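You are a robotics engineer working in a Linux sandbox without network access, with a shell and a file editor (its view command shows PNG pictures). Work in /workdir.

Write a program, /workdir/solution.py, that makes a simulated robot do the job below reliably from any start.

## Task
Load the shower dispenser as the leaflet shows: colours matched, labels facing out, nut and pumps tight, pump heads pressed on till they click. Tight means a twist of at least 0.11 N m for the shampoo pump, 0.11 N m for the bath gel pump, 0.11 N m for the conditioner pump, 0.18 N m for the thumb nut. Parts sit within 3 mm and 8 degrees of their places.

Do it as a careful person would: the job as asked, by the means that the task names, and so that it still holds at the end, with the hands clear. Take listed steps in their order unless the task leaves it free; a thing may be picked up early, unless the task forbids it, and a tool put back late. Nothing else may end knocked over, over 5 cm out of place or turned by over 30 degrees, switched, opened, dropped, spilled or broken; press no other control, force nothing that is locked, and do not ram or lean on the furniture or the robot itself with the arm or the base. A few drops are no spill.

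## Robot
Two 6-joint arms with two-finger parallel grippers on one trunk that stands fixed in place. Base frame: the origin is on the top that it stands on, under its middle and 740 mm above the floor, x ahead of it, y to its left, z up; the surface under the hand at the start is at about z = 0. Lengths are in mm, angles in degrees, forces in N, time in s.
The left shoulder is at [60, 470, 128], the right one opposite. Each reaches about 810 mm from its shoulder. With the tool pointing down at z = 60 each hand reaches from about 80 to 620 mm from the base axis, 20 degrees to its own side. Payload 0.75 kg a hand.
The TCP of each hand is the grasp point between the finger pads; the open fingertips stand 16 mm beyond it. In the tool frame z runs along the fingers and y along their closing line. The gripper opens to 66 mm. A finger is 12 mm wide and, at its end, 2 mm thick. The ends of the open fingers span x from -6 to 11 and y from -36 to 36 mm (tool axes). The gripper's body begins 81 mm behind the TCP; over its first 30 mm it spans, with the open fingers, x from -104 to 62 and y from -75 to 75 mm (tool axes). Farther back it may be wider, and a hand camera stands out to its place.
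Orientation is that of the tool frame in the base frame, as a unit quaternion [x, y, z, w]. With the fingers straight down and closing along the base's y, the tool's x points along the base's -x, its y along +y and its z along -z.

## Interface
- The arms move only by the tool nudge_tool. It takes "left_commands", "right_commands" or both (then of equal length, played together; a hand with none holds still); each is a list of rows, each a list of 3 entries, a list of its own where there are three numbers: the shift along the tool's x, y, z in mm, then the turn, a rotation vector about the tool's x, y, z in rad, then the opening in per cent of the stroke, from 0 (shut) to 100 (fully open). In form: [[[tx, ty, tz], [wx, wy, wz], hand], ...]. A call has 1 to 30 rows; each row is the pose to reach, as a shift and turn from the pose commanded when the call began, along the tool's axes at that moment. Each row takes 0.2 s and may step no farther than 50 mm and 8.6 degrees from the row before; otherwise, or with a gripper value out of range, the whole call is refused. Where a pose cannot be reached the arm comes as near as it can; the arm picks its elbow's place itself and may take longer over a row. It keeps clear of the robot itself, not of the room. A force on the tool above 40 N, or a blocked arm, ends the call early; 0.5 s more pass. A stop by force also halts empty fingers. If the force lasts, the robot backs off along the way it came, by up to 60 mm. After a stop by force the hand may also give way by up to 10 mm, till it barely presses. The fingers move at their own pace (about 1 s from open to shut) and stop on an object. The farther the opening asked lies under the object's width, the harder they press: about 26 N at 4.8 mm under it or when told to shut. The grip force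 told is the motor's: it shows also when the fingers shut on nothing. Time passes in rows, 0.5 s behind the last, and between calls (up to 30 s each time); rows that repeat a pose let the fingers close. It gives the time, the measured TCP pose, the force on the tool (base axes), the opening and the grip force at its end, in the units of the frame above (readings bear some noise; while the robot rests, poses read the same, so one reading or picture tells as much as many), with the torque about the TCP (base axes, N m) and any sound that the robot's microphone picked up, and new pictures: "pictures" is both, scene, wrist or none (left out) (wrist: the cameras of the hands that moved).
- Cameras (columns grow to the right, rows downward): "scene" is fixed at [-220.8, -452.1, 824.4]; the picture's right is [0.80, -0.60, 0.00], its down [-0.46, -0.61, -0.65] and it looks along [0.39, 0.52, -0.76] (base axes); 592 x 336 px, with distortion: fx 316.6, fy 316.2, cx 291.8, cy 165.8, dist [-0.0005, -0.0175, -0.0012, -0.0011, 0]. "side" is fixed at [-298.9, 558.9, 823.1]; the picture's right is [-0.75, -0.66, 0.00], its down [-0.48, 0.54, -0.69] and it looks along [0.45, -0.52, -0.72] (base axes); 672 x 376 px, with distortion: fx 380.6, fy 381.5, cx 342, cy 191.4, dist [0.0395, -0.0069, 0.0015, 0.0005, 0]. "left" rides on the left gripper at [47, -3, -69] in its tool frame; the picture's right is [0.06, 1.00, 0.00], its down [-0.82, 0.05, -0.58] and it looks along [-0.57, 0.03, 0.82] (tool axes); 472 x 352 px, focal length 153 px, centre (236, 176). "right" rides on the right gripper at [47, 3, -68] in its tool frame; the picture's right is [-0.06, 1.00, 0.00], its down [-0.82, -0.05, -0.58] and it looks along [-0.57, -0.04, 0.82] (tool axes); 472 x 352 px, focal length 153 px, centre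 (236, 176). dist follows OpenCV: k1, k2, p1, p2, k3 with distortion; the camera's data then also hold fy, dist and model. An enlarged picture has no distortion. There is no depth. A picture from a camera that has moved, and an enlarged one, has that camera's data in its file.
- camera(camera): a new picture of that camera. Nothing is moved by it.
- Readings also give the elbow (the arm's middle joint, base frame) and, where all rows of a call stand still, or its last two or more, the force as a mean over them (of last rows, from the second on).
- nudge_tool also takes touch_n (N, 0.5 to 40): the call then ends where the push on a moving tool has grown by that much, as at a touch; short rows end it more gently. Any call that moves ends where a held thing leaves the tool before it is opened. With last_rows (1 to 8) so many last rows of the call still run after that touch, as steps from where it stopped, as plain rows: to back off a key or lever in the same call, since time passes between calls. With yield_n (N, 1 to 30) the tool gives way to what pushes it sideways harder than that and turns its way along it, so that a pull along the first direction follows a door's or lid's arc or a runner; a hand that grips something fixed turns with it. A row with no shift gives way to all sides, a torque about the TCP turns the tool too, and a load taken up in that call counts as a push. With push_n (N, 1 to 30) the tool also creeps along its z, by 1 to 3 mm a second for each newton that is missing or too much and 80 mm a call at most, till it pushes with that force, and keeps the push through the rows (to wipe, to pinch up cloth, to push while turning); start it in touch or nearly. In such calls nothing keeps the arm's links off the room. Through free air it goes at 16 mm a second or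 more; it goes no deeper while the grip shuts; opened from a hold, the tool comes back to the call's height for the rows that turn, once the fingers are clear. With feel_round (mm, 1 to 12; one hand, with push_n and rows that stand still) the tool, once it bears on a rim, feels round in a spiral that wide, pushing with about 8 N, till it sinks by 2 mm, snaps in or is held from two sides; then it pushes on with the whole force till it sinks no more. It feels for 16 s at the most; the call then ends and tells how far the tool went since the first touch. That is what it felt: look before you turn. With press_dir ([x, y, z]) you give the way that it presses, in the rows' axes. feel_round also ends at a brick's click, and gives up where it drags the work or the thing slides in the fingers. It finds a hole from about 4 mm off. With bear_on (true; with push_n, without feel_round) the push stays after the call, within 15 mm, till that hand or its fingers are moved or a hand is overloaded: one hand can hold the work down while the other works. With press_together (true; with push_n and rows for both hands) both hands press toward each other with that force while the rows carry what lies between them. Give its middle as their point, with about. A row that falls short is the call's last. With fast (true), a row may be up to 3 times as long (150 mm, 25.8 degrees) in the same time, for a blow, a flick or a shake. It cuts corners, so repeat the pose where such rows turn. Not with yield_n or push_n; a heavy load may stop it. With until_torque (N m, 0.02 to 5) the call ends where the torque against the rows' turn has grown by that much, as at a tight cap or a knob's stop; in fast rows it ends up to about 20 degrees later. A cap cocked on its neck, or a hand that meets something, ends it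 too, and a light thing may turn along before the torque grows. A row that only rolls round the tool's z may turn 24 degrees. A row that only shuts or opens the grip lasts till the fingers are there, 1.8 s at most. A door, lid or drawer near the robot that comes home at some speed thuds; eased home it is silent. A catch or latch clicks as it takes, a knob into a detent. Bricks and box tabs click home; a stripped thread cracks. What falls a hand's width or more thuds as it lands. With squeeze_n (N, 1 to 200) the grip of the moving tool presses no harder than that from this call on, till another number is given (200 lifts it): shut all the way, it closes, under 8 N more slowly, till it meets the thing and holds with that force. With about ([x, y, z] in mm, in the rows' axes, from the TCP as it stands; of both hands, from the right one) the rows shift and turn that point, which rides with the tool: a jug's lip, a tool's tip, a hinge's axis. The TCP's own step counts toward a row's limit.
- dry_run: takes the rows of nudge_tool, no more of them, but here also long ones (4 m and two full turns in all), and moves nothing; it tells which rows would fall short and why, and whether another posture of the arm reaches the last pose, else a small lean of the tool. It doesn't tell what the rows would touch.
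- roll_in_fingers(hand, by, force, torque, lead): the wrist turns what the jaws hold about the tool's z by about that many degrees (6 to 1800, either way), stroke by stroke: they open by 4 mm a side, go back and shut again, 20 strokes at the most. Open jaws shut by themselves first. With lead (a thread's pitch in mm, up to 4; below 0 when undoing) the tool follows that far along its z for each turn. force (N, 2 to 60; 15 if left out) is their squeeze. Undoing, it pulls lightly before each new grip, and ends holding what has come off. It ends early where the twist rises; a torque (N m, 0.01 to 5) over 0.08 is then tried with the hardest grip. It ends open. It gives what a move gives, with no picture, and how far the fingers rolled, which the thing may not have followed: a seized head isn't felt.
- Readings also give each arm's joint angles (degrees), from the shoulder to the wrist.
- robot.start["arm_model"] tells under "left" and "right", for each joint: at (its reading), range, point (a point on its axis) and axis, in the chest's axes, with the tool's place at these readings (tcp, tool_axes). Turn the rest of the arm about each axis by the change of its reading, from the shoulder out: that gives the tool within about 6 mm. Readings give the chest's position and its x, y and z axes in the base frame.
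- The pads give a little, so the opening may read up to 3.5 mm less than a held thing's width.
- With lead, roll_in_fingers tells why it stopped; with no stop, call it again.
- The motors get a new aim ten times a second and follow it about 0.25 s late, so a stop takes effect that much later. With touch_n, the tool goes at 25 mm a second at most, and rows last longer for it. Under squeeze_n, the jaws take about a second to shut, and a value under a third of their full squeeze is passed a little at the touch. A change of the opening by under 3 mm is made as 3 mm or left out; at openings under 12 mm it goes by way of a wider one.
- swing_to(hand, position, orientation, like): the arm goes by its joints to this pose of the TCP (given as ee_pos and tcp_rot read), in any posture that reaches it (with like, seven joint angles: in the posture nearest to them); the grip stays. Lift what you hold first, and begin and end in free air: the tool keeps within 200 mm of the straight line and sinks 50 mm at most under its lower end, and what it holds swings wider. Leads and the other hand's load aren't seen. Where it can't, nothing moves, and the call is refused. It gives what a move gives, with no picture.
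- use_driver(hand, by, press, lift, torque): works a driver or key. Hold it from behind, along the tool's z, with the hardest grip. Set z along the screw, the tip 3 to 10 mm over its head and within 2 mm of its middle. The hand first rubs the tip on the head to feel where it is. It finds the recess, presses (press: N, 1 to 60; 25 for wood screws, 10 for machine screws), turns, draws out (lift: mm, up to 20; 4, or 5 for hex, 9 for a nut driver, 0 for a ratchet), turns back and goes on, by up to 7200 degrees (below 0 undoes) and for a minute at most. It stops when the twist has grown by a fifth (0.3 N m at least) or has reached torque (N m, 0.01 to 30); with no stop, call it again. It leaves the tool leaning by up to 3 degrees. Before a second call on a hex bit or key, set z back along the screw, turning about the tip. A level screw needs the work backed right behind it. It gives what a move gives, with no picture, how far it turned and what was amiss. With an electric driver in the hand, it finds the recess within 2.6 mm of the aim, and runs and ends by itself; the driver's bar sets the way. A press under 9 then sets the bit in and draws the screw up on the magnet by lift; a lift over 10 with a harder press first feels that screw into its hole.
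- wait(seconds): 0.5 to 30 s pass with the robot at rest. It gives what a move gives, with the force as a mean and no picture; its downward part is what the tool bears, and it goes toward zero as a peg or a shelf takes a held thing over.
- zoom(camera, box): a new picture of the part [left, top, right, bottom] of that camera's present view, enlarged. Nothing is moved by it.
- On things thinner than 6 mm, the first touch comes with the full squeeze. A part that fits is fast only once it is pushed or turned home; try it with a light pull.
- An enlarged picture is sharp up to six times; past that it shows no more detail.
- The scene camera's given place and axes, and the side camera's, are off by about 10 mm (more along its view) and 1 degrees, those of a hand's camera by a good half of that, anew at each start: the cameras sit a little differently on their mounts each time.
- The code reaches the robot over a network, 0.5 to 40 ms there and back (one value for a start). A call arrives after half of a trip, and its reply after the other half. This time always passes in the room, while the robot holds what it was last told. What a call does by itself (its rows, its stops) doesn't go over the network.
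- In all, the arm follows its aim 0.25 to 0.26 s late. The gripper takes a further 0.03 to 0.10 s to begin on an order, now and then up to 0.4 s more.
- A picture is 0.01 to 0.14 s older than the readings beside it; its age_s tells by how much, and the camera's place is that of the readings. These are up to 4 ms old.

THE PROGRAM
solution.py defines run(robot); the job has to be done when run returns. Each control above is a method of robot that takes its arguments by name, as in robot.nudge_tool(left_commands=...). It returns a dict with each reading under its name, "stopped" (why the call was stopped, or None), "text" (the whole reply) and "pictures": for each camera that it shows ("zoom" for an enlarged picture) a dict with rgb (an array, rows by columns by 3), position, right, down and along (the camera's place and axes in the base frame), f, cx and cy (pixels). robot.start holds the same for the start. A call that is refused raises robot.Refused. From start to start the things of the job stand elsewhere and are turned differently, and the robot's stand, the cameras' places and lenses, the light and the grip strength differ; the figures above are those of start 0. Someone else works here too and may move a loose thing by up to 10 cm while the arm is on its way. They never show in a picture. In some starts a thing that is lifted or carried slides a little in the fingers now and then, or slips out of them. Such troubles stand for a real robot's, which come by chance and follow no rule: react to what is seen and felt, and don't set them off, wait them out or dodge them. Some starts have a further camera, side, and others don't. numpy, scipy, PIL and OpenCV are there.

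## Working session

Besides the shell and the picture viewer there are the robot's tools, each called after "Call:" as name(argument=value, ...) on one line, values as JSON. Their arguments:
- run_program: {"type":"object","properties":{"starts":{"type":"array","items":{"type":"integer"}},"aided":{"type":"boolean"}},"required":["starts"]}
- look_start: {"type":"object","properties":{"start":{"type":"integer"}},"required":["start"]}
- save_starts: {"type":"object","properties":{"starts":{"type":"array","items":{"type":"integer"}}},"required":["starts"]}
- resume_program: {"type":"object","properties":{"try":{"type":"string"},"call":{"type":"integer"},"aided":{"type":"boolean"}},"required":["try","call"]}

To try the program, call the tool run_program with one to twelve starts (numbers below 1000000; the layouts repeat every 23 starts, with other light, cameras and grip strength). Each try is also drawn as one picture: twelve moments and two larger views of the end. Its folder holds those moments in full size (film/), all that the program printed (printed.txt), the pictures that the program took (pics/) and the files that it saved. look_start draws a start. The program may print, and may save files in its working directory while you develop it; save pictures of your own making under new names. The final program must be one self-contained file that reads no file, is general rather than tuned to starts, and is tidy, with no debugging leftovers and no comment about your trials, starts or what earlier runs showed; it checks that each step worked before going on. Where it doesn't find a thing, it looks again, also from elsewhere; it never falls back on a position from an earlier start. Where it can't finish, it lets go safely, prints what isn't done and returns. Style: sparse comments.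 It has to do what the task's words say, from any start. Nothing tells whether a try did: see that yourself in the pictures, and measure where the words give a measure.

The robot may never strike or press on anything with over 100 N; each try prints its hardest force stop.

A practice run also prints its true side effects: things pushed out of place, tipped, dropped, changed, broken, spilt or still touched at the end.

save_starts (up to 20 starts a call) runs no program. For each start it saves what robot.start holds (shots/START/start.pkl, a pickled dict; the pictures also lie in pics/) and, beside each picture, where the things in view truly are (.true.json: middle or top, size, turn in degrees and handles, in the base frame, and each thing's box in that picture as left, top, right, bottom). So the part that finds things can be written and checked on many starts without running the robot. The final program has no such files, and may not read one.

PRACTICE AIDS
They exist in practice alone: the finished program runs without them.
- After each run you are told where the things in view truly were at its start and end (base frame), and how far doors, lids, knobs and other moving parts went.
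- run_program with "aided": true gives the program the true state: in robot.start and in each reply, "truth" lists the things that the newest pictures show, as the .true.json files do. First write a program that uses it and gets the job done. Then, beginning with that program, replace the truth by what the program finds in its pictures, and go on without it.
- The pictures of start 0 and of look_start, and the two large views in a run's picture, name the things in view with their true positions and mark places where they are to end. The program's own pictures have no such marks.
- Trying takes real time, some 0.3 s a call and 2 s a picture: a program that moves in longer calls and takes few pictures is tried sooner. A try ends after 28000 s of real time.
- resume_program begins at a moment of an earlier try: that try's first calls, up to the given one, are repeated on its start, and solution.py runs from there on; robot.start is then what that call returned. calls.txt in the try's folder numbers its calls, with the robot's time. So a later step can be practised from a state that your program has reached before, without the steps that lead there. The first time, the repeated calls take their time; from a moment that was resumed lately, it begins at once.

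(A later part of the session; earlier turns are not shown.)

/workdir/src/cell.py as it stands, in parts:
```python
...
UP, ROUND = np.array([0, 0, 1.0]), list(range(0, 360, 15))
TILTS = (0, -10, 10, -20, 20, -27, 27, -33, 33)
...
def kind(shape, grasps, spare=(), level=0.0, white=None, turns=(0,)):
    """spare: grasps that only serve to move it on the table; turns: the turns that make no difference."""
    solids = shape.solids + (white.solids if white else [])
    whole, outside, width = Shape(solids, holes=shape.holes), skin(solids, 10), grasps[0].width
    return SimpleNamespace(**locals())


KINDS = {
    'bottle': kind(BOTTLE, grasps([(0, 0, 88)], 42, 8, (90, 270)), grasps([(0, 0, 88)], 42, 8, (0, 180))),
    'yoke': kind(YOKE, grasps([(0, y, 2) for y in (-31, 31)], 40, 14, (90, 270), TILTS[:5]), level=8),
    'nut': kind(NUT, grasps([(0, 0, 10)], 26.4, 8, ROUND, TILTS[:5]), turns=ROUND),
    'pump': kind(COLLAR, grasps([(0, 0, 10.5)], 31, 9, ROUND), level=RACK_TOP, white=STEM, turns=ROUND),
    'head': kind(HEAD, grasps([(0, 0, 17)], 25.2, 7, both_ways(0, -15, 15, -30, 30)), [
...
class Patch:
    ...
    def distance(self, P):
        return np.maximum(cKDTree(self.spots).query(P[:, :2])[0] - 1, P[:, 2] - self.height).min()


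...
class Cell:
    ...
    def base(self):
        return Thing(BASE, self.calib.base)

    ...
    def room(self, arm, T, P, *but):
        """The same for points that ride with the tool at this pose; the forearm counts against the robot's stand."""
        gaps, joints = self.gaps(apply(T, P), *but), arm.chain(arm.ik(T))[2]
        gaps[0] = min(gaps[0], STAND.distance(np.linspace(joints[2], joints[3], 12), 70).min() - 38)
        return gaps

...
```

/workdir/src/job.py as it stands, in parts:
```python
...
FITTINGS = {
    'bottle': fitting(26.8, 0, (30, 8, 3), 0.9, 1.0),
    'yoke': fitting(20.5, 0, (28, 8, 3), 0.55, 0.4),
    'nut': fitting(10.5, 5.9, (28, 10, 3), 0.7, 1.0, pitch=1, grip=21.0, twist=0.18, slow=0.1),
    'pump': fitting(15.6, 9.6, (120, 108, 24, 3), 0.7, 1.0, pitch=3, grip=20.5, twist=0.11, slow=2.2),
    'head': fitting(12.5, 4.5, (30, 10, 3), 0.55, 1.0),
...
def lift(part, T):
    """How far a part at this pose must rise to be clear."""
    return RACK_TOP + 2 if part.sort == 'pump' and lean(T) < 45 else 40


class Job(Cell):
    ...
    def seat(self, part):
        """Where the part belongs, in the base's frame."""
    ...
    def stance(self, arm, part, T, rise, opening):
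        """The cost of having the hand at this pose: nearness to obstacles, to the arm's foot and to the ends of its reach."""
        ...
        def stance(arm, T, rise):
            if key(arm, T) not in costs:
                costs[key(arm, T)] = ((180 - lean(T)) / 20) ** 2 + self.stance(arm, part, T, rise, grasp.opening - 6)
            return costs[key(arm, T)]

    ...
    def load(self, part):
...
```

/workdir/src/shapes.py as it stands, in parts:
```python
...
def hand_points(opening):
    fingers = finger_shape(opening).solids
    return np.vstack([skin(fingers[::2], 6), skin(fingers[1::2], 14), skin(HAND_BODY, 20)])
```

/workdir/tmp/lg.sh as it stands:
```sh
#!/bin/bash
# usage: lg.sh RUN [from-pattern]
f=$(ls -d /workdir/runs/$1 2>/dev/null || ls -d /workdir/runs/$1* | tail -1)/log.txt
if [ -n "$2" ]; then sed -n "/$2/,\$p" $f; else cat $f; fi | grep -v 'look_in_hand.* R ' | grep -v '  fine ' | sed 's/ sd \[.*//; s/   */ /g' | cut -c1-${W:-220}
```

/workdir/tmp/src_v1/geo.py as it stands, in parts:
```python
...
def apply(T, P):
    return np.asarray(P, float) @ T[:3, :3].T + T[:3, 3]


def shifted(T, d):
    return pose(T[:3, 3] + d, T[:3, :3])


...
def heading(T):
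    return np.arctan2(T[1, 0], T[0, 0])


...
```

```bash
cd /workdir; cat > tmp/t_cost.py <<'E'
import sys,pickle; sys.path[:0]=['src','.','tmp']
from job import *
np.set_printoptions(suppress=True,linewidth=220,precision=1)
j,n=pickle.load(open(sys.argv[1],'rb'))
for p in j.parts.values(): p.kind=KINDS[p.sort]; p.shape=p.kind.whole; p.tried=[]
part=j.parts[sys.argv[2],sys.argv[3]]
print('base',j.calib.base[:3,3],deg(heading(j.calib.base)),'part',part.T[:3,3],deg(heading(part.T)))
if len(sys.argv)>4: part.T[2,3]=float(sys.argv[4])
f=FITTINGS[part.sort]; goal=j.calib.base@j.seat(part); print('goal',goal[:3,3])
def detail(arm,T,rise,opening):
    slack,P=min(arm.slack(T),arm.slack(shifted(T,rise*UP))),hand_points(round(opening))
    foot=SHUNNED.distance(apply(T,P)).min()
    gaps=np.minimum(j.room(arm,T,P,part),j.room(arm,shifted(T,30*UP),P,part))
    st=min(STAND.distance(apply(T,P)+z*UP).min() for z in (70,120,170))
    return 'slack %.1f foot %.0f room %.0f(#%d) stand %.0f behind %.0f q%s'%(slack,foot,gaps[:-1].min(),gaps[:-1].argmin(),st,gaps[-1],deg(arm.ik(T)))
for arm in j.arms:
  for tilt in TILTS:
    G=[g for g in part.kind.grasps if abs(deg(np.arcsin(-g.T[2,0]))-tilt)<1 or abs(deg(np.arcsin(g.T[2,0]))-tilt)<1 and 0]
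    if not G: continue
    a=[(j.stance(arm,part,part.T@g.T,lift(part,part.T),g.opening-6),k) for k,g in enumerate(G)]
    b=[(j.stance(arm,part,goal@g.T,f.mouth+f.stages[0],g.opening-6),k) for k,g in enumerate(G)]
    (ca,ka),(cb,kb)=min(a),min(b)
    print(arm.name,tilt,'%.1f %.1f'%(ca,cb))
    if np.isfinite(ca+cb): print('   ',detail(arm,part.T@G[ka].T,lift(part,part.T),G[0].opening-6),'\n   ',detail(arm,goal@G[kb].T,f.mouth+f.stages[0],G[0].opening-6))
E
python tmp/t_cost.py runs/036_start10/ck_nut_brass.pkl pump green 112.3; ls runs | grep start10; W=200 tmp/lg.sh 028_start10 "> do shampoo pump" | head -40
```

```text
base [139.8 -47.1   0. ] -179.89052075508286 part [ 79.2 284.3 114.5] 140.04673762872696
goal [ 138.8 -107.5  118.4]
left 0 4.6 inf
left -10 5.3 inf
left 10 5.2 inf
left -20 5.9 inf
left 20 5.7 inf
left -27 7.0 11.6
    slack 16.3 foot 32 room 2(#1) stand 30 behind 23 q[108.2 -19.3 133.5 -21.   83.7 -46.1] 
    slack 9.5 foot 231 room 2(#8) stand 30 behind 168 q[ 77.9  29.2  69.8  14.2  57.4 147.9]
left 27 7.0 8.9
    slack 20.3 foot 22 room 2(#1) stand 30 behind 31 q[ 83.4 -52.6 151.7   0.9  53.9  -2. ] 
    slack 11.0 foot 222 room 2(#8) stand 30 behind 145 q[83.6 28.4 70.8 -4.9 54.2 10.6]
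left -33 8.9 12.6
    slack 13.8 foot 32 room 2(#1) stand 30 behind 9 q[111.7 -15.8 132.9 -24.1  86.7 -41.7] 
    slack 13.2 foot 226 room 2(#8) stand 30 behind 169 q[ 74.   30.   70.7  27.4  58.1 123.9]
left 33 9.1 10.7
    slack 17.5 foot 18 room 2(#1) stand 33 behind 30 q[ 63.1 -54.8 154.5  23.4  55.2 -46. ] 
    slack 24.7 foot 222 room 2(#8) stand 31 behind 141 q[84.  24.9 78.5 -7.1 44.1 12.7]
right 0 inf 4.7
right -10 inf 5.5
right 10 inf 5.3
right -20 inf 6.3
right 20 inf 5.8
right -27 inf 9.2
right 27 inf 8.7
right -33 inf 11.2
right 33 inf 10.7
005_start10
011_start10
022_start10
026_start10
027_start10
028_start10
036_start10
```

```bash
cd /workdir; cat > tmp/t_lay.py <<'E'
import json,glob,numpy as np
for s in range(23):
    T={}
    for f in glob.glob(f'/workdir/shots/{s}/**/*.true.json',recursive=True):
        for t in json.load(open(f))['things']: T[t['name']]=t
    p=T['conditioner pump']; l=T.get('leaflet',{}); y=T.get('locking yoke',{})
    print(s,'pump',p['centre'],p['yaw']+90,'leaflet',l.get('centre'),l.get('yaw'),l.get('size'),'yoke',y.get('centre'),y.get('yaw'),y.get('tilt'), [k for k in T if not any(w in k for w in ('pump','bottle','yoke','nut','leaflet'))])
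E
python tmp/t_lay.py
```

```text
0 pump [220.0, -220.0, 79.0] 0.0 leaflet [464.0, 78.0, 133.0] -88.0 [420.0, 193.0, 265.0] yoke [20.0, 231.0, 3.0] -62.0 0 []
1 pump [220.0, -320.0, 79.0] 0.0 leaflet None None None yoke [53.0, 175.0, 17.0] -95.0 9 []
2 pump [220.0, -320.0, 79.0] 0.0 leaflet None None None yoke [5.0, 183.0, 13.0] -99.0 14 []
3 pump [220.0, -320.0, 79.0] 0.0 leaflet None None None yoke [50.0, 251.0, 16.0] -84.0 8 []
4 pump [220.0, -320.0, 79.0] 0.0 leaflet [457.0, -84.0, 133.0] -75.0 [420.0, 193.0, 265.0] yoke [63.0, 221.0, 17.0] -64.0 0 []
5 pump [220.0, -220.0, 79.0] 0.0 leaflet [429.0, -74.0, 133.0] -73.0 [420.0, 193.0, 265.0] yoke [62.0, 183.0, 3.0] -88.0 0 []
6 pump [220.0, -220.0, 79.0] 0.0 leaflet [475.0, 59.0, 133.0] -81.0 [420.0, 193.0, 265.0] yoke [25.0, 191.0, 3.0] -63.0 0 []
7 pump [220.0, -320.0, 79.0] 0.0 leaflet None None None yoke [-6.0, 184.0, 11.0] -94.0 12 []
8 pump [220.0, -320.0, 79.0] 0.0 leaflet [470.0, -109.0, 133.0] -90.0 [420.0, 193.0, 265.0] yoke [36.0, 170.0, 17.0] -92.0 9 []
9 pump [220.0, -270.0, 79.0] 0.0 leaflet [429.0, 1.0, 133.0] -95.0 [420.0, 193.0, 265.0] yoke [106.0, 265.0, 13.0] -89.0 14 []
10 pump [80.0, 220.0, 79.0] 180.0 leaflet None None None yoke [231.0, -340.0, 17.0] 82.0 0 []
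11 pump [220.0, -320.0, 79.0] 0.0 leaflet None None None yoke [77.0, 168.0, 16.0] -92.0 9 []
12 pump [220.0, -320.0, 79.0] 0.0 leaflet None None None yoke [50.0, 246.0, 18.0] -75.0 11 []
13 pump [220.0, -320.0, 79.0] 0.0 leaflet [468.0, 75.0, 133.0] -70.0 [420.0, 193.0, 265.0] yoke [55.0, 218.0, 17.0] -82.0 0 []
14 pump [220.0, -320.0, 79.0] 0.0 leaflet [433.0, -107.0, 133.0] -75.0 [420.0, 193.0, 265.0] yoke [60.0, 182.0, 17.0] -91.0 0 []
15 pump [220.0, -320.0, 79.0] 0.0 leaflet None None None yoke [78.0, 170.0, 16.0] -89.0 9 []
16 pump [220.0, -320.0, 79.0] 0.0 leaflet [441.0, 0.0, 133.0] -101.0 [420.0, 193.0, 265.0] yoke [104.0, 207.0, 13.0] -92.0 14 []
17 pump [220.0, -320.0, 79.0] 0.0 leaflet [478.0, 47.0, 133.0] -74.0 [420.0, 193.0, 265.0] yoke [7.0, 172.0, 13.0] -79.0 15 []
18 pump [220.0, -320.0, 79.0] 0.0 leaflet [418.0, -155.0, 133.0] -80.0 [420.0, 193.0, 265.0] yoke [134.0, 179.0, 3.0] -89.0 0 []
19 pump [220.0, -320.0, 79.0] 0.0 leaflet [511.0, -126.0, 133.0] -85.0 [420.0, 193.0, 265.0] yoke [-20.0, 211.0, 3.0] -90.0 0 []
20 pump [220.0, -320.0, 79.0] 0.0 leaflet None None None yoke [108.0, 167.0, 11.0] -93.0 12 []
21 pump [220.0, -220.0, 79.0] 0.0 leaflet [469.0, 159.0, 133.0] -87.0 [420.0, 193.0, 265.0] yoke [13.0, 192.0, 3.0] -71.0 0 []
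22 pump [220.0, -270.0, 79.0] 0.0 leaflet [443.0, 12.0, 133.0] -109.0 [420.0, 193.0, 265.0] yoke [17.0, 247.0, 19.0] -71.0 23 []
```

View /workdir/runs/036_start10/film.png

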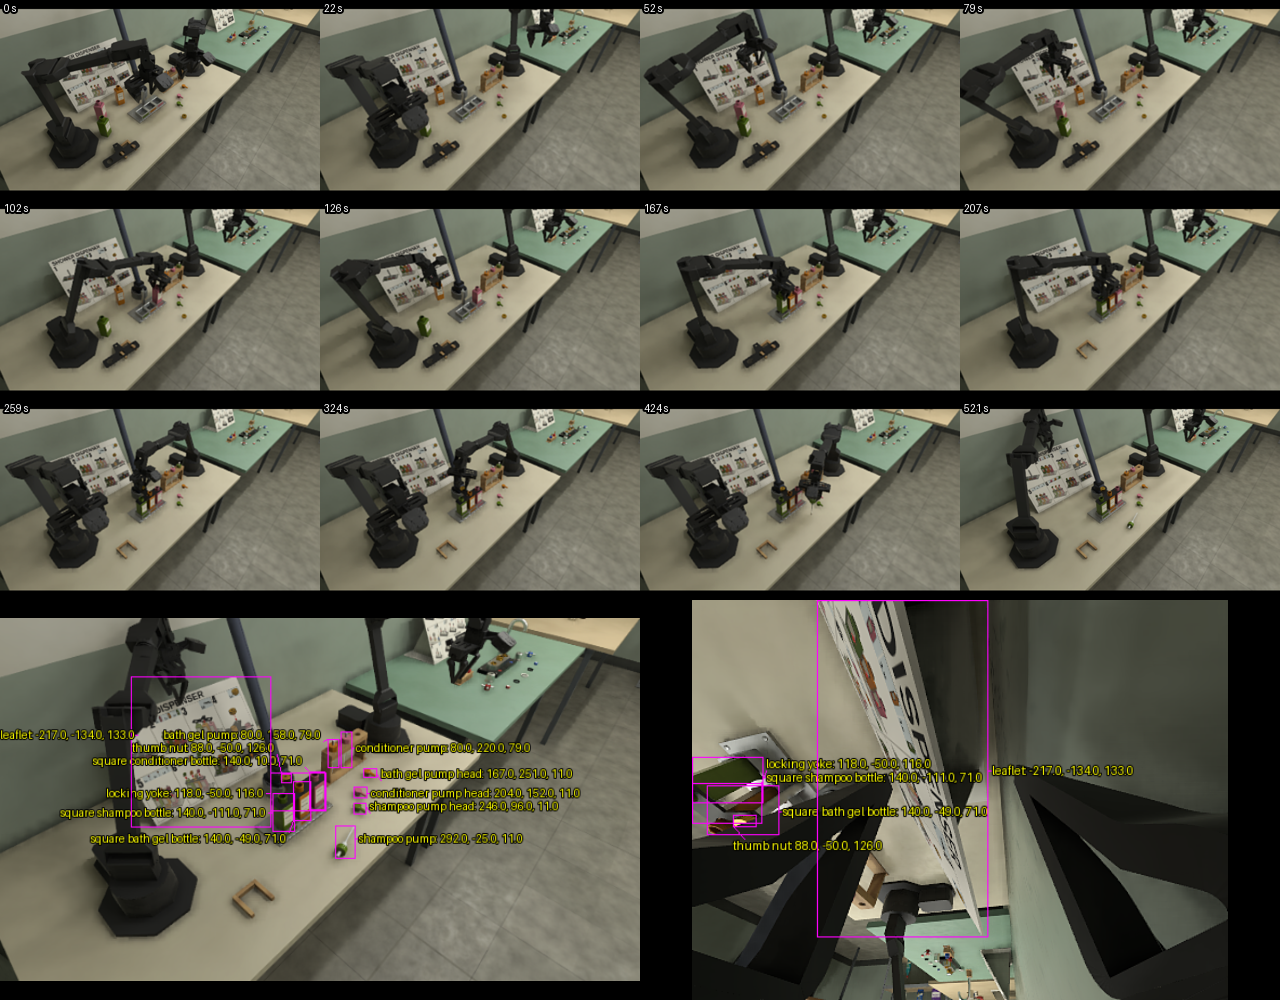

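```bash
cd /workdir; grep -l -E "slipped|not where it was|missed" runs/*/printed.txt | while read f; do echo "$f: $(grep -E 'slipped|not where it was|missed' $f | sort | uniq -c | tr '\n' ';' | cut -c1-220)"; done; grep -h -E "left the tool|leaves|slid|thud" runs/*/log.txt | cut -c1-200 | sort | uniq | head -30; ls runs | wc -l; ls runs | cut -c1-3 | uniq -c | tr '\n' ' '
```

```text
runs/022_start22/printed.txt:       1 the bath gel pump is not where it was; trying again;
runs/029_start9/printed.txt:       1 the nut is not where it was; trying again;
runs/030_start7/printed.txt:       1 the bath gel head is not where it was; trying again;      1 the shampoo head is not where it was; trying again;
runs/036_start10/printed.txt:       2 the shampoo pump is not where it was; trying again;
runs/036_start2/printed.txt:       1 the nut is not where it was; trying again;
runs/036_start7/printed.txt:       1 the yoke is not where it was; trying again;
  89  84.3   > slide_in left T([ 156.2 -112.1  106.5] y89 l161) bottle
  91  90.9       > slide_in left T([ 157.  -110.4  105.7] y89 l159)
  91  91.0       > slide_in left T([153.8 -60.6 105.3] y90 l179)
  92  92.2         note slide_in 19.73 21.86 tq 0.03 s6 -0.08 F [1.4, -8.0, 2.5] [160.0, -109.0, 94.0] [30.0, 157.0] 0.0 1
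  92  92.4         note slide_in 19.73 19.67 tq 0.01 s6 0.04 F [3.6, -16.7, 3.9] [160.0, -60.0, 91.0] [28.0, 154.0] 0.0 0
  93  93.3         note slide_in 12.65 12.07 tq 0.0 s6 -0.30 F [4.3, -17.7, 2.1] [160.0, -60.0, 83.0] [20.0, 146.0] 0.0 0
  93  93.3         note slide_in 12.65 15.76 tq 0.01 s6 -0.15 F [1.7, -5.0, 2.9] [159.0, -110.0, 87.0] [24.0, 151.0] 0.0 1
  94  94.2         note slide_in 5.57 6.46 tq -0.05 s6 -0.32 F [2.9, -13.6, 2.4] [160.0, -60.0, 78.0] [15.0, 141.0] 0.0 0
  94  94.5         note slide_in 5.57 6.93 tq 0.01 s6 0.22 F [-0.1, -1.4, 4.3] [159.0, -110.0, 79.0] [15.0, 142.0] 0.0 1
  95  83.8       > slide_in right T([139.6  15.6 111.4] y-90 l179)
  95  95.2         note slide_in -1.5 -0.33 tq -0.01 s6 -0.41 F [3.8, -16.6, 5.1] [160.0, -60.0, 71.0] [8.0, 134.0] 0.0 0
  95  95.2       < slide_in True
  95  95.6         note slide_in -1.5 -0.28 tq -0.06 s6 0.44 F [0.1, -7.0, 8.9] [159.0, -110.0, 71.0] [8.0, 135.0] 0.0 1
  95  95.6       < slide_in True
  96  85.2         note slide_in 19.73 18.99 tq -0.03 s6 -0.30 F [1.2, 9.4, 3.2] [140.0, 9.0, 91.0] [28.0, 154.0] 180.0 0
  97  86.2         note slide_in 12.65 12.69 tq -0.04 s6 -0.22 F [2.2, 7.5, 3.2] [140.0, 9.0, 85.0] [22.0, 148.0] 180.0 0
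  98  87.1         note slide_in 5.57 4.94 tq 0.03 s6 -0.03 F [1.2, 2.3, 4.2] [140.0, 9.0, 77.0] [13.0, 140.0] 180.0 0
  99  88.1         note slide_in -1.5 -1.24 tq 0.04 s6 -0.13 F [1.6, 8.9, 11.9] [140.0, 10.0, 71.0] [8.0, 134.0] 180.0 0
  99  88.1       < slide_in True
 101  88.4   < slide_in [-0.7 0.7 -2.3 | 0.6 0.1 -0.2]
 102  89.9   > slide_in left T([ 157.3 -110.6  103.6] y89 l160) bottle
 102  98.7   > slide_in left T([166.  -12.7 104.6] y90 l179) bottle
 104  93.1   < slide_in [-0.4 1.1 -1.1 | 0.5 0.1 -0.2]
 105 102.6       > slide_in left T([164.5 -12.1 105.7] y90 l179)
 106 104.0         note slide_in 19.73 18.63 tq 0.03 s6 0.02 F [2.4, -16.6, 1.7] [160.0, -9.0, 89.0] [26.0, 152.0] 0.0 0
 107 104.9         note slide_in 12.65 14.03 tq 0.02 s6 -0.15 F [1.2, -9.2, 1.4] [161.0, -9.0, 85.0] [22.0, 148.0] 0.0 0
 108 106.0         note slide_in 5.57 6.05 tq 0.07 s6 0.08 F [0.5, -3.7, 4.8] [161.0, -9.0, 77.0] [14.0, 140.0] 0.0 0
 109 106.9         note slide_in -1.5 0.34 tq 0.03 s6 0.48 F [0.3, -5.6, 9.1] [160.0, -9.0, 71.0] [8.0, 134.0] 0.0 0
 109 106.9       < slide_in True
 110  99.0       > slide_in right T([139.6  15.7 106.1] y-90 l179)
75
      1 003       1 004       1 005       1 006       1 007       3 008       3 009       1 010       8 011       1 012       2 013       1 014       1 015       1 016       1 017       1 018       1 019       1 020       1 021       4 022       1 023       1 024       1 025       1 026       6 027       4 028       4 029       4 030       1 031       1 032       1 033       1 034       1 035       8 036       1 037       1 038       1 039       1 040       1 041 
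```

```bash
cd /workdir; cat > tmp/slides.py <<'E'
import glob,re,sys
import numpy as np
# changes of hold between successive home calls and at first look
for f in sorted(glob.glob('/workdir/runs/0[23]*/log.txt')):
    out=[];cur=None;last=None
    for l in open(f):
        if '> take' in l: cur=' '.join(l.split()[5:7]); last=None
        m=re.search(r'< home miss .* hold T\(\[([^\]]*)\] y(\S+) l(\d+)',l)
        if m:
            p=np.array(m.group(1).split(),float); le=float(m.group(3))
            if last is not None and (np.abs(p-last[0]).max()>2.5): out.append('%s@%s %s'%(cur,l.split()[0],(p-last[0]).round(1)))
            last=(p,le)
    if out: print(f.split('/')[-2],out[:5])
E
python tmp/slides.py; python - <<'E'
import pickle
s=pickle.load(open('/workdir/shots/0/start.pkl','rb'))
print([ (j['at'],j['range']) for j in s['arm_model']['left']['joints']] if 'joints' in s['arm_model']['left'] else s['arm_model']['left'])
E
```

```text
036_start14 ['shampoo head@1003 [ 5.6  0.9 -6.4]', 'shampoo head@1031 [-6.5 -1.2  6.8]']
036_start7 ['bath gel@230 [-0.4 -0.3  3.3]', 'shampoo bottle@527 [ 4.7 -0.3  0. ]', 'shampoo bottle@610 [ 3.2 -0.4 -0.3]', 'shampoo bottle@736 [ 3.7 -0.2 -0.3]', 'shampoo bottle@811 [ 3.5 -0.3 -0.3]']
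{'at': [49.63, 2.52, 0.0, 79.15, -0.05, 99.17, 49.38], 'range': [[-175.0, 175.0], [-104.0, 70.0], [0.0, 0.0], [2.0, 178.0], [-175.0, 175.0], [-105.0, 126.0], [-175.0, 175.0]], 'point': [[60.0, 470.0, -48.0], [60.0, 470.0, 0.0], [60.0, 470.0, 0.0], [107.1, 414.6, 297.1], [235.3, 263.8, 326.1], [299.4, 188.5, 340.6], [298.4, 189.7, 235.8]], 'axis': [[0.0, 0.0, -1.0], [0.7619, 0.6477, 0.0], [0.0, 0.0, 0.0], [0.7619, 0.6477, 0.0], [-0.6409, 0.7538, -0.1448], [0.7618, 0.6478, 0.0009], [0.0089, -0.0118, 0.9999]], 'slides': [False, False, False, False, False, False, False], 'tcp': [297.7, 190.8, 140.8], 'tool_axes': [[-1.0, 0.0033, 0.0081], [0.0034, 0.9999, 0.0117], [-0.0081, 0.0118, -0.9999]]}
```

```bash
cd /workdir; grep -H -E "  ! " runs/*/log.txt | grep -v -E "torque against|snap|click" | sed 's/runs.//; s/.log.txt//; s/   */ /g' | cut -c1-230 | head -50; grep -H -E "thud|leaves|left the|slipped" runs/*/calls.txt runs/*/printed.txt | cut -c1-250 | head
```

```text
014_start4: 318 284.6 ! roll_in_fingers None ['fingers rolled: 360.0', 'strokes: 7']
014_start4: 320 328.9 ! roll_in_fingers None ['fingers rolled: 360.0', 'strokes: 5']
014_start4: 322 385.6 ! roll_in_fingers None ['fingers rolled: 360.0', 'strokes: 5']
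015_start4: 324 474.3 ! roll_in_fingers None ['fingers rolled: 331.0', 'strokes: 7']
016_start4: 330 538.1 ! roll_in_fingers None ['fingers rolled: 245.0', 'strokes: 6']
016_start4: 332 610.9 ! roll_in_fingers None ['fingers rolled: 314.0', 'strokes: 4']
016_start4: 334 697.1 ! roll_in_fingers the twist at the wrist rose to the torque asked for ['fingers rolled: 356.0', 'strokes: 6', 'stopped: the twist at the wrist rose to the torque asked for']
016_start4: 336 729.9 ! roll_in_fingers the force on the tool changed by as much as was asked; the commanded pose is now the measured one ['stopped: the force on the tool changed by as much as was asked; the commanded pose is now 
017_start4: 350 280.4 ! nudge_tool stopped in row 7 (right hand): the held thing left the tool; the commanded pose is now the measured one ['stopped in row 7 (right hand): the held thing left the tool; the commanded pose is now th
018_start4: 414 560.0 ! nudge_tool stopped in row 9 (right hand): the held thing left the tool; the commanded pose is now the measured one ['stopped in row 9 (right hand): the held thing left the tool; the commanded pose is now th
018_start4: 420 567.3 ! nudge_tool stopped in row 9 (right hand): the force on the tool passed its limit at 54 N (the readings are from after the stop); the commanded pose is now the measured one ['stops so far: 1, the hardest at 
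018_start4: 426 574.6 ! nudge_tool stopped in row 9 (right hand): the force on the tool passed its limit at 57 N (the readings are from after the stop); the commanded pose is now the measured one ['stops so far: 2, the hardest at 
019_start4: 428 567.0 ! nudge_tool stopped in row 3 (right hand): the torque grew by the amount asked; the commanded pose is now the measured one ['stopped in row 3 (right hand): the torque grew by the amount asked; the commanded 
019_start4: 437 573.4 ! nudge_tool stopped in row 3 (right hand): the torque grew by the amount asked; the commanded pose is now the measured one ['stopped in row 3 (right hand): the torque grew by the amount asked; the commanded 
019_start4: 450 586.8 ! nudge_tool stopped in row 3 (right hand): the torque grew by the amount asked; the commanded pose is now the measured one ['stopped in row 3 (right hand): the torque grew by the amount asked; the commanded 
020_start4: 373 320.1 ! nudge_tool stopped in row 6 (right hand): the torque grew by the amount asked; the commanded pose is now the measured one ['stopped in row 6 (right hand): the torque grew by the amount asked; the commanded 
020_start4: 380 326.8 ! nudge_tool stopped in row 3 (right hand): the torque grew by the amount asked; the commanded pose is now the measured one ['stopped in row 3 (right hand): the torque grew by the amount asked; the commanded 
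020_start4: 387 333.7 ! nudge_tool stopped in row 3 (right hand): the torque grew by the amount asked; the commanded pose is now the measured one ['stopped in row 3 (right hand): the torque grew by the amount asked; the commanded 
020_start4: 474 417.5 ! nudge_tool stopped in row 8 (right hand): the torque grew by the amount asked; the commanded pose is now the measured one ['stopped in row 8 (right hand): the torque grew by the amount asked; the commanded 
020_start4: 481 427.1 ! nudge_tool stopped in row 9 (right hand): the torque grew by the amount asked; the commanded pose is now the measured one ['stopped in row 9 (right hand): the torque grew by the amount asked; the commanded 
020_start4: 488 434.3 ! nudge_tool stopped in row 3 (right hand): the torque grew by the amount asked; the commanded pose is now the measured one ['stopped in row 3 (right hand): the torque grew by the amount asked; the commanded 
020_start4: 495 439.9 ! nudge_tool stopped in row 3 (right hand): the torque grew by the amount asked; the commanded pose is now the measured one ['stopped in row 3 (right hand): the torque grew by the amount asked; the commanded 
022_start0: 423 386.7 ! nudge_tool stopped in row 6 (left hand): the torque grew by the amount asked; the commanded pose is n []
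022_start0: 430 393.1 ! nudge_tool stopped in row 3 (left hand): the torque grew by the amount asked; the commanded pose is n []
022_start0: 437 399.1 ! nudge_tool stopped in row 3 (left hand): the torque grew by the amount asked; the commanded pose is n []
022_start0: 812 640.5 ! nudge_tool stopped in row 9 (right hand): the held thing left the tool; the commanded pose is now the ['heard: thud']
022_start1: 411 358.6 ! nudge_tool stopped in row 5 (right hand): the torque grew by the amount asked; the commanded pose is []
022_start1: 418 364.8 ! nudge_tool stopped in row 3 (right hand): the torque grew by the amount asked; the commanded pose is []
022_start1: 425 370.8 ! nudge_tool stopped in row 3 (right hand): the torque grew by the amount asked; the commanded pose is []
022_start1: 909 670.9 ! nudge_tool stopped in row 9 (right hand): the held thing left the tool; the commanded pose is now the []
022_start10: 117 108.9 ! nudge_tool None []
022_start10: 131 133.3 ! nudge_tool None []
022_start10: 145 157.9 ! nudge_tool None []
022_start10: 160 183.4 ! nudge_tool None []
022_start10: 174 207.9 ! nudge_tool None []
022_start10: 189 233.2 ! nudge_tool None []
022_start22: 362 344.8 ! nudge_tool stopped in row 6 (right hand): the torque grew by the amount asked; the commanded pose is []
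022_start22: 369 351.5 ! nudge_tool stopped in row 2 (right hand): the torque grew by the amount asked; the commanded pose is []
022_start22: 376 357.1 ! nudge_tool stopped in row 2 (right hand): the torque grew by the amount asked; the commanded pose is []
022_start22: 596 531.2 ! nudge_tool stopped in row 16 (left hand): the torque grew by the amount asked; the commanded pose is []
022_start22: 603 539.1 ! nudge_tool stopped in row 3 (left hand): the torque grew by the amount asked; the commanded pose is n []
022_start22: 610 544.8 ! nudge_tool stopped in row 3 (left hand): the torque grew by the amount asked; the commanded pose is n []
022_start22: 728 654.4 ! nudge_tool stopped in row 2 (right hand): the torque grew by the amount asked; the commanded pose is []
022_start22: 735 660.3 ! nudge_tool stopped in row 3 (right hand): the torque grew by the amount asked; the commanded pose is []
022_start22: 742 666.1 ! nudge_tool stopped in row 3 (right hand): the torque grew by the amount asked; the commanded pose is []
022_start22: 754 679.8 ! nudge_tool stopped in row 5 (right hand): the torque grew by the amount asked; the commanded pose is []
022_start22: 761 686.0 ! nudge_tool stopped in row 3 (right hand): the torque grew by the amount asked; the commanded pose is []
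022_start22: 768 691.6 ! nudge_tool stopped in row 2 (right hand): the torque grew by the amount asked; the commanded pose is []
022_start22: 780 705.5 ! nudge_tool stopped in row 5 (right hand): the torque grew by the amount asked; the commanded pose is []
022_start22: 787 711.8 ! nudge_tool stopped in row 3 (right hand): the torque grew by the amount asked; the commanded pose is []
runs/022_start0/printed.txt:arm.Trouble: the right arm was stopped: stopped in row 9 (right hand): the held thing left the tool; the commanded pose is now the measured one
runs/022_start1/printed.txt:arm.Trouble: the right arm was stopped: stopped in row 9 (right hand): the held thing left the tool; the commanded pose is now the measured one
runs/029_start9/printed.txt:the right arm was stopped: stopped in row 5 (right hand): the held thing left the tool; the commanded pose is now the measured one; trying again
runs/030_start1/printed.txt:the right arm was stopped: stopped in row 1 (right hand): the held thing left the tool; the commanded pose is now the measured one; trying again
runs/036_start1/printed.txt:the right arm was stopped: stopped in row 1 (right hand): the held thing left the tool; the commanded pose is now the measured one; trying again
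```

```bash
cd /workdir; for r in 022_start0 022_start1 029_start9 017_start4 018_start4; do echo "== $r"; W=170 tmp/lg.sh $r | grep -B7 -A7 "held thing left" | head -18; done
```

```text
== 022_start0
 804 628.9 < slide_in False
 805 630.4 > recover shampoo pump the shampoo pump does not go in
 806 631.1 < set_opening 0.0 -> 29.8 26N
 807 632.2 > set_down right T([ 224.6 -280.9 115.3] y-26 l0)
 808 636.1 < go right T([ 220. -286.1 252.3] y-131 l125) q[ 51. -57. 142. -5. 40. 5.]
 809 636.1 fit#306 look_in_hand green 0.69 n363 [-0.6 -0.7 1.1 | 0.2 0.2 -0.3]
 811 637.7 < settle True [-0.8 -0.1 0.3 | 0.3 0.0 0.1]
 812 640.5 ! nudge_tool stopped in row 9 (right hand): the held thing left the tool; the commanded pose is now the ['heard: thud']
 812 640.5 Traceback (most recent call last):
 File "/workdir/src/job.py", line 410, in do
 return self.load(part)
 ~~~~~~~~~^^^^^^
 File "/workdir/src/dev.py", line 44, in g
 try: r=f(self,*a,**k)
 ~^^^^^^^^^^^^^
--
 try: r=f(self,*a,**k)
 ~^^^^^^^^^^^^^
== 022_start1
 899 658.2 < slide_in False
 900 659.3 > recover shampoo pump the shampoo pump does not go in
 901 660.0 < set_opening 0.0 -> 29.9 31N
 902 661.1 > set_down right T([ 217.9 -381.6 115.8] y121 l0)
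 903 664.8 < go right T([ 215.8 -383. 251.1] y-151 l133) q[ 34. -68. 140. -5. 60. 6.]
 904 664.8 fit#350 look_in_hand green 0.59 n353 [-0.3 -0.2 -0.9 | -3.6 6.7 -0.1]
 908 668.2 < settle True [-0.7 -0.4 -1.6 | -0.0 0.3 -0.5]
 909 670.9 ! nudge_tool stopped in row 9 (right hand): the held thing left the tool; the commanded pose is now the []
 909 670.9 Traceback (most recent call last):
 File "/workdir/src/job.py", line 410, in do
 return self.load(part)
 ~~~~~~~~~^^^^^^
 File "/workdir/src/dev.py", line 44, in g
 try: r=f(self,*a,**k)
 ~^^^^^^^^^^^^^
--
 try: r=f(self,*a,**k)
 ~^^^^^^^^^^^^^
== 029_start9
 313 237.3 < settle True [-0.6 -0.4 0.9 | -0.5 -0.0 0.4]
 314 237.3 fit#106 look brass 0.69 n438 [-0.1 -0.2 -0.3 | -0.0 -0.0 -1.2]
 315 238.3 < settle True [-0.2 1.1 1.4 | 0.3 0.0 -0.1]
 316 238.3 fit#107 look brass 0.65 n489 [0.2 0.2 -0.4 | 0.3 -0.2 -0.8]
 322 243.0 < settle False [0.4 0.3 1.4 | -0.1 1.0 -0.0]
 323 244.0 < set_opening 0.0 -> 25.4 28N
 325 245.3 fit#108 look_in_hand brass 0.73 n376 [-0.0 -0.2 -0.5 | -0.4 -0.0 0.0]
 326 247.4 ! nudge_tool stopped in row 5 (right hand): the held thing left the tool; the commanded pose is now the []
 326 247.4 > recover nut the right arm was stopped: stopped in row 5 (right hand): the held thing left the tool; th
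 327 248.1 < set_opening 0.0 -> 0.0 19N
 328 249.3 < set_opening 34.4 -> 34.1 0N
 329 250.4 > load nut
 329 250.4 > bring nut
 329 250.4 > inspect nut
 332 253.5 < go right T([ 62.3 -61.6 138.7] y-145 l180) q[90. 11. 92. 0. 76. 55.]
 333 253.5 fit#110 look brass R 0.91 n321 [1.1 -12.0 2.6 | 0.2 0.0 1.4]
== 017_start4
 341 263.2 TRUTH thumb nut [212.0, -50.0, 128.0] yaw 31.0 tilt 0 [120.0, 135.0] {}
 342 264.1 < set_opening 34.0 -> 33.6 0N
 343 267.5 back tq [-0.13, 0.12, -0.01] F [1.3, 0.0, -1.1] op 33.6 0.1 d [-0.7 0.2 6.4] ax [ 0.9 -1.6] s [-0.03 0.16 0.17 0. 0. 0.44] None []
 345 272.1 turn 12 tq [-0.3, 0.1, -0.01] F [0.2, -0.8, -0.4] op 25.5 11.0 d [-0.7 -0.2 6.6] ax [ 0.9 -1.7] s [-0.04 0.13 0.16 0.01 0.12 -0.48] None []
 346 272.1 TRUTH thumb nut [212.0, -50.0, 127.0] yaw 91.0 tilt 0 [120.0, 135.0] {}
 347 273.1 < set_opening 34.0 -> 33.6 0N
 348 276.4 back tq [-0.05, 0.0, 0.03] F [-1.2, -1.4, -1.6] op 33.6 0.1 d [-0.9 0.3 7.1] ax [ 0.9 -1.5] s [-0.03 0.07 0.17 0.08 -0.01 0.29] None []
 350 280.4 ! nudge_tool stopped in row 7 (right hand): the held thing left the tool; the commanded pose is now the measured one ['stopped in row 7 (right hand): the held 
 350 280.4 turn 12 tq [0.12, 0.08, -0.02] F [0.1, 0.5, 0.2] op 0.0 12.0 d [13.4 -6.5 7.8] ax [ 1.6 -2.2] s [0. 0. 0. 0. 0. 0.] stopped in row 7 (right hand): the held thi
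 351 280.4 TRUTH thumb nut [212.0, -50.0, 127.0] yaw 111.0 tilt 0 [120.0, 135.0] {}
 352 281.6 < set_opening 34.0 -> 33.0 0N
 353 283.5 back tq [0.26, -0.1, 0.0] F [1.0, 1.6, 1.3] op 33.9 0.0 d [16.8 -5.5 9.4] ax [ 1.9 -1.6] s [-0.32 -0.03 -0.27 -0.09 -0.31 0.72] None []
 355 288.7 turn 12 tq [-0.07, -0.09, 0.03] F [1.1, -0.2, 1.1] op 0.0 17.8 d [15.4 -7. 7.3] ax [ 1.8 -2.1] s [-0.2 -0. 0.11 -0.13 -0.19 -0.3 ] None []
 356 288.7 TRUTH thumb nut [212.0, -50.0, 127.0] yaw 111.0 tilt 0 [120.0, 135.0] {}
 357 289.9 < set_opening 34.0 -> 33.0 0N
== 018_start4
 404 542.4 < set_opening 38.0 -> 38.4 0N
 406 546.4 back tq [-0.09, -0.01, 0.0] F [-0.1, 0.0, 1.9] op 38.4 0.1 d [ 0.2 1.1 -1.6] ax [0.1 0.5] s [ 0. -0.28 -0.32 0.01 0.1 0.2 ] None []
 408 551.4 turn 10 tq [-0.14, 0.12, 0.13] F [3.2, 10.9, 0.3] op 21.9 6.8 d [ 0.3 6. -3. ] ax [0.4 1.5] s [ 0.21 -0.01 -0.38 -0.03 -1.15 -1.08] None []
 409 551.4 TRUTH conditioner pump [163.0, -113.0, 86.0] yaw -29.0 tilt 3 [16.0, 156.0] {}
 409 551.4 TRUTH conditioner pump head [125.0, -193.0, 11.0] yaw -28.0 tilt 0 [0.0, 21.0] {}
 410 552.5 < set_opening 38.0 -> 38.1 0N
 412 556.7 back tq [0.08, -0.06, 0.01] F [0.1, 1.2, 1.4] op 38.1 0.1 d [ 0.6 1.1 -7. ] ax [0.2 0.4] s [-0.01 -0.19 -0.17 -0.07 -0.13 0.16] None []
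 414 560.0 ! nudge_tool stopped in row 9 (right hand): the held thing left the tool; the commanded pose is now the measured one ['stopped in row 9 (right hand): the held 
 414 560.0 turn 10 tq [-0.22, 0.18, -0.05] F [-2.4, -4.1, 0.0] op 2.1 0.0 d [ 11.1 -22. -4.2] ax [ 0.3 -3.6] s [0. 0. 0. 0. 0. 0.] stopped in row 9 (right hand): the held
 415 560.0 TRUTH conditioner pump [160.0, -110.0, 85.0] yaw -35.0 tilt 0 [16.0, 154.0] {}
 415 560.0 TRUTH conditioner pump head [125.0, -193.0, 11.0] yaw -28.0 tilt 0 [0.0, 21.0] {}
 416 561.2 < set_opening 38.0 -> 37.2 0N
 418 563.8 back tq [0.27, 0.04, -0.02] F [-1.5, -5.0, -1.2] op 38.1 0.0 d [ 1.8 0.8 -7.7] ax [0.5 0.7] s [-0.08 -0.35 0.19 -0.33 -0.65 0.51] None []
 420 567.3 ! nudge_tool stopped in row 9 (right hand): the force on the tool passed its limit at 54 N (the readings are from after the stop); the commanded pose is now th
 420 567.3 turn 10 tq [-0.29, 0.01, 0.0] F [-0.4, -0.8, 1.2] op 14.1 0.1 d [ 15.1 -21. -5.2] ax [ 0.8 -3. ] s [0. 0. 0. 0. 0. 0.] stopped in row 9 (right hand): the force
```

```bash
cd /workdir; ls runs/036_start1/*.pkl runs/036_start4/*.pkl | tr '\n' ' '; W=210 tmp/lg.sh 036_start1 | grep -A32 -m1 -E "> relay"; grep checkpoint runs/036_start1/log.txt runs/036_start4/log.txt | grep -E "head|pump"
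```

```text
runs/036_start1/calls.pkl runs/036_start1/ck_bottle_green.pkl runs/036_start1/ck_bottle_orange.pkl runs/036_start1/ck_bottle_pink.pkl runs/036_start1/ck_head_green.pkl runs/036_start1/ck_nut_brass.pkl runs/036_start1/ck_pump_green.pkl runs/036_start1/ck_pump_orange.pkl runs/036_start1/ck_pump_pink.pkl runs/036_start1/ck_survey.pkl runs/036_start1/ck_yoke_black.pkl runs/036_start4/calls.pkl runs/036_start4/ck_bottle_green.pkl runs/036_start4/ck_bottle_orange.pkl runs/036_start4/ck_bottle_pink.pkl runs/036_start4/ck_head_green.pkl runs/036_start4/ck_nut_brass.pkl runs/036_start4/ck_pump_green.pkl runs/036_start4/ck_pump_orange.pkl runs/036_start4/ck_pump_pink.pkl runs/036_start4/ck_survey.pkl runs/036_start4/ck_yoke_black.pkl 1182 1076.3 > relay bath gel head
1186 1076.3 < plan_to_seat {0.8, right, {T([ 2.1 1.2 24. ] y-150 l180), 25.2, 7, T([0. 0. 0.] y0 l0)}, T([0. 0. 0.] y0 l0)}
1186 1076.3 > take right bath gel head {T([-4. 3.6 24.6] y-42 l160), 25.2, 9, T([ 0. -17.1 0.5] y0 l20)}
1187 1080.5 ! nudge_tool None []
1187 1080.5 > recover bath gel head the right arm was stopped: out of reach
1188 1081.2 < set_opening 65.9 -> 65.9 0N
1189 1082.3 > load bath gel head
1189 1082.3 > bring bath gel head
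1189 1082.3 > inspect bath gel head
1192 1085.8 < go right T([ 125.5 -304.6 137. ] y-66 l180) q[ 68. -33. 137. 0. 76. -45.]
1193 1085.8 fit#290 look orange R 0.93 n305 [0.3 -0.4 0.3 | 0.1 -0.1 -0.0]
1194 1085.8 fit#291 look orange 0.96 n304 [-0.0 0.0 -0.0 | 0.1 -0.1 0.0]
1197 1085.8 < plan_to_seat None
1197 1085.8 > relay bath gel head
1199 1085.8 < plan_to_seat {0.8, right, {T([ 2.1 1.2 24. ] y-150 l180), 25.2, 7, T([0. 0. 0.] y0 l0)}, T([0. 0. 0.] y0 l0)}
1199 1085.8 > take right bath gel head {T([ 3.4 2. 25.4] y-150 l170), 25.2, 9, T([ 0. 17.1 0.5] y0 l20)}
1201 1091.3 < go right T([ 137.3 -333.1 63.5] y-117 l158) q[ 81. -18. 146. -17. 69. 25.]
1202 1091.3 fit#292 look orange 0.81 n331 [1.2 -0.3 0.6 | 0.1 0.1 -0.2]
1204 1093.0 < settle True [0.0 0.4 -0.4 | -0.3 -0.0 -0.0]
1205 1093.0 fit#293 look orange 0.82 n334 [0.1 0.1 0.3 | -0.0 0.1 -0.1]
1207 1094.7 < settle True [-0.2 0.6 1.1 | 0.2 0.3 -0.2]
1208 1094.7 fit#294 look orange 0.88 n344 [0.2 -0.1 0.2 | -0.1 0.1 0.0]
1213 1098.4 ! nudge_tool stopped in row 1 (right hand): the force on the tool passed its limit at 43 N (the reading ['stops so far: 1, the hardest at 43 N']
1213 1098.4 < settle False [-0.8 -1.4 -3.1 | 1.1 -0.1 -1.3]
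1214 1099.8 < set_opening 0.0 -> 23.7 32N
1216 1100.9 fit#295 look_in_hand orange 0.34 n273 [-1.5 0.6 7.3 | 2.0 -1.2 1.7]
1216 1100.9 > set_down right T([ 100. -240. 0.] y-0 l0)
1219 1105.4 < go right T([ 105.3 -229.7 67. ] y-156 l143) q[ 77. 12. 114. 1. 90. 50.]
1220 1105.4 fit#297 look_in_hand orange 0.57 n236 [0.6 0.0 -0.6 | -1.6 2.1 -0.9]
1221 1106.5 < settle True [0.4 0.7 0.1 | 0.1 -0.1 -0.1]
1222 1108.2 ! nudge_tool stopped in row 3 (right hand): the force on the tool passed its limit at 40 N (the reading ['stops so far: 2, the hardest at 43 N']
1222 1108.2 > recover bath gel head the right arm was stopped: stopped in row 3 (right hand): the force on the tool passed its
1223 1108.9 < set_opening 0.0 -> 23.7 31N
runs/036_start1/log.txt: 874 784.9 == checkpoint pump_green call 874
runs/036_start1/log.txt:1018 926.1 == checkpoint pump_orange call 1018
runs/036_start1/log.txt:1126 1035.8 == checkpoint pump_pink call 1126
runs/036_start1/log.txt:1175 1071.0 == checkpoint head_green call 1175
runs/036_start4/log.txt: 533 508.3 == checkpoint pump_green call 533
runs/036_start4/log.txt: 967 885.6 == checkpoint pump_orange call 967
runs/036_start4/log.txt:1153 1049.5 == checkpoint pump_pink call 1153
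runs/036_start4/log.txt:1215 1093.1 == checkpoint head_green call 1215
```

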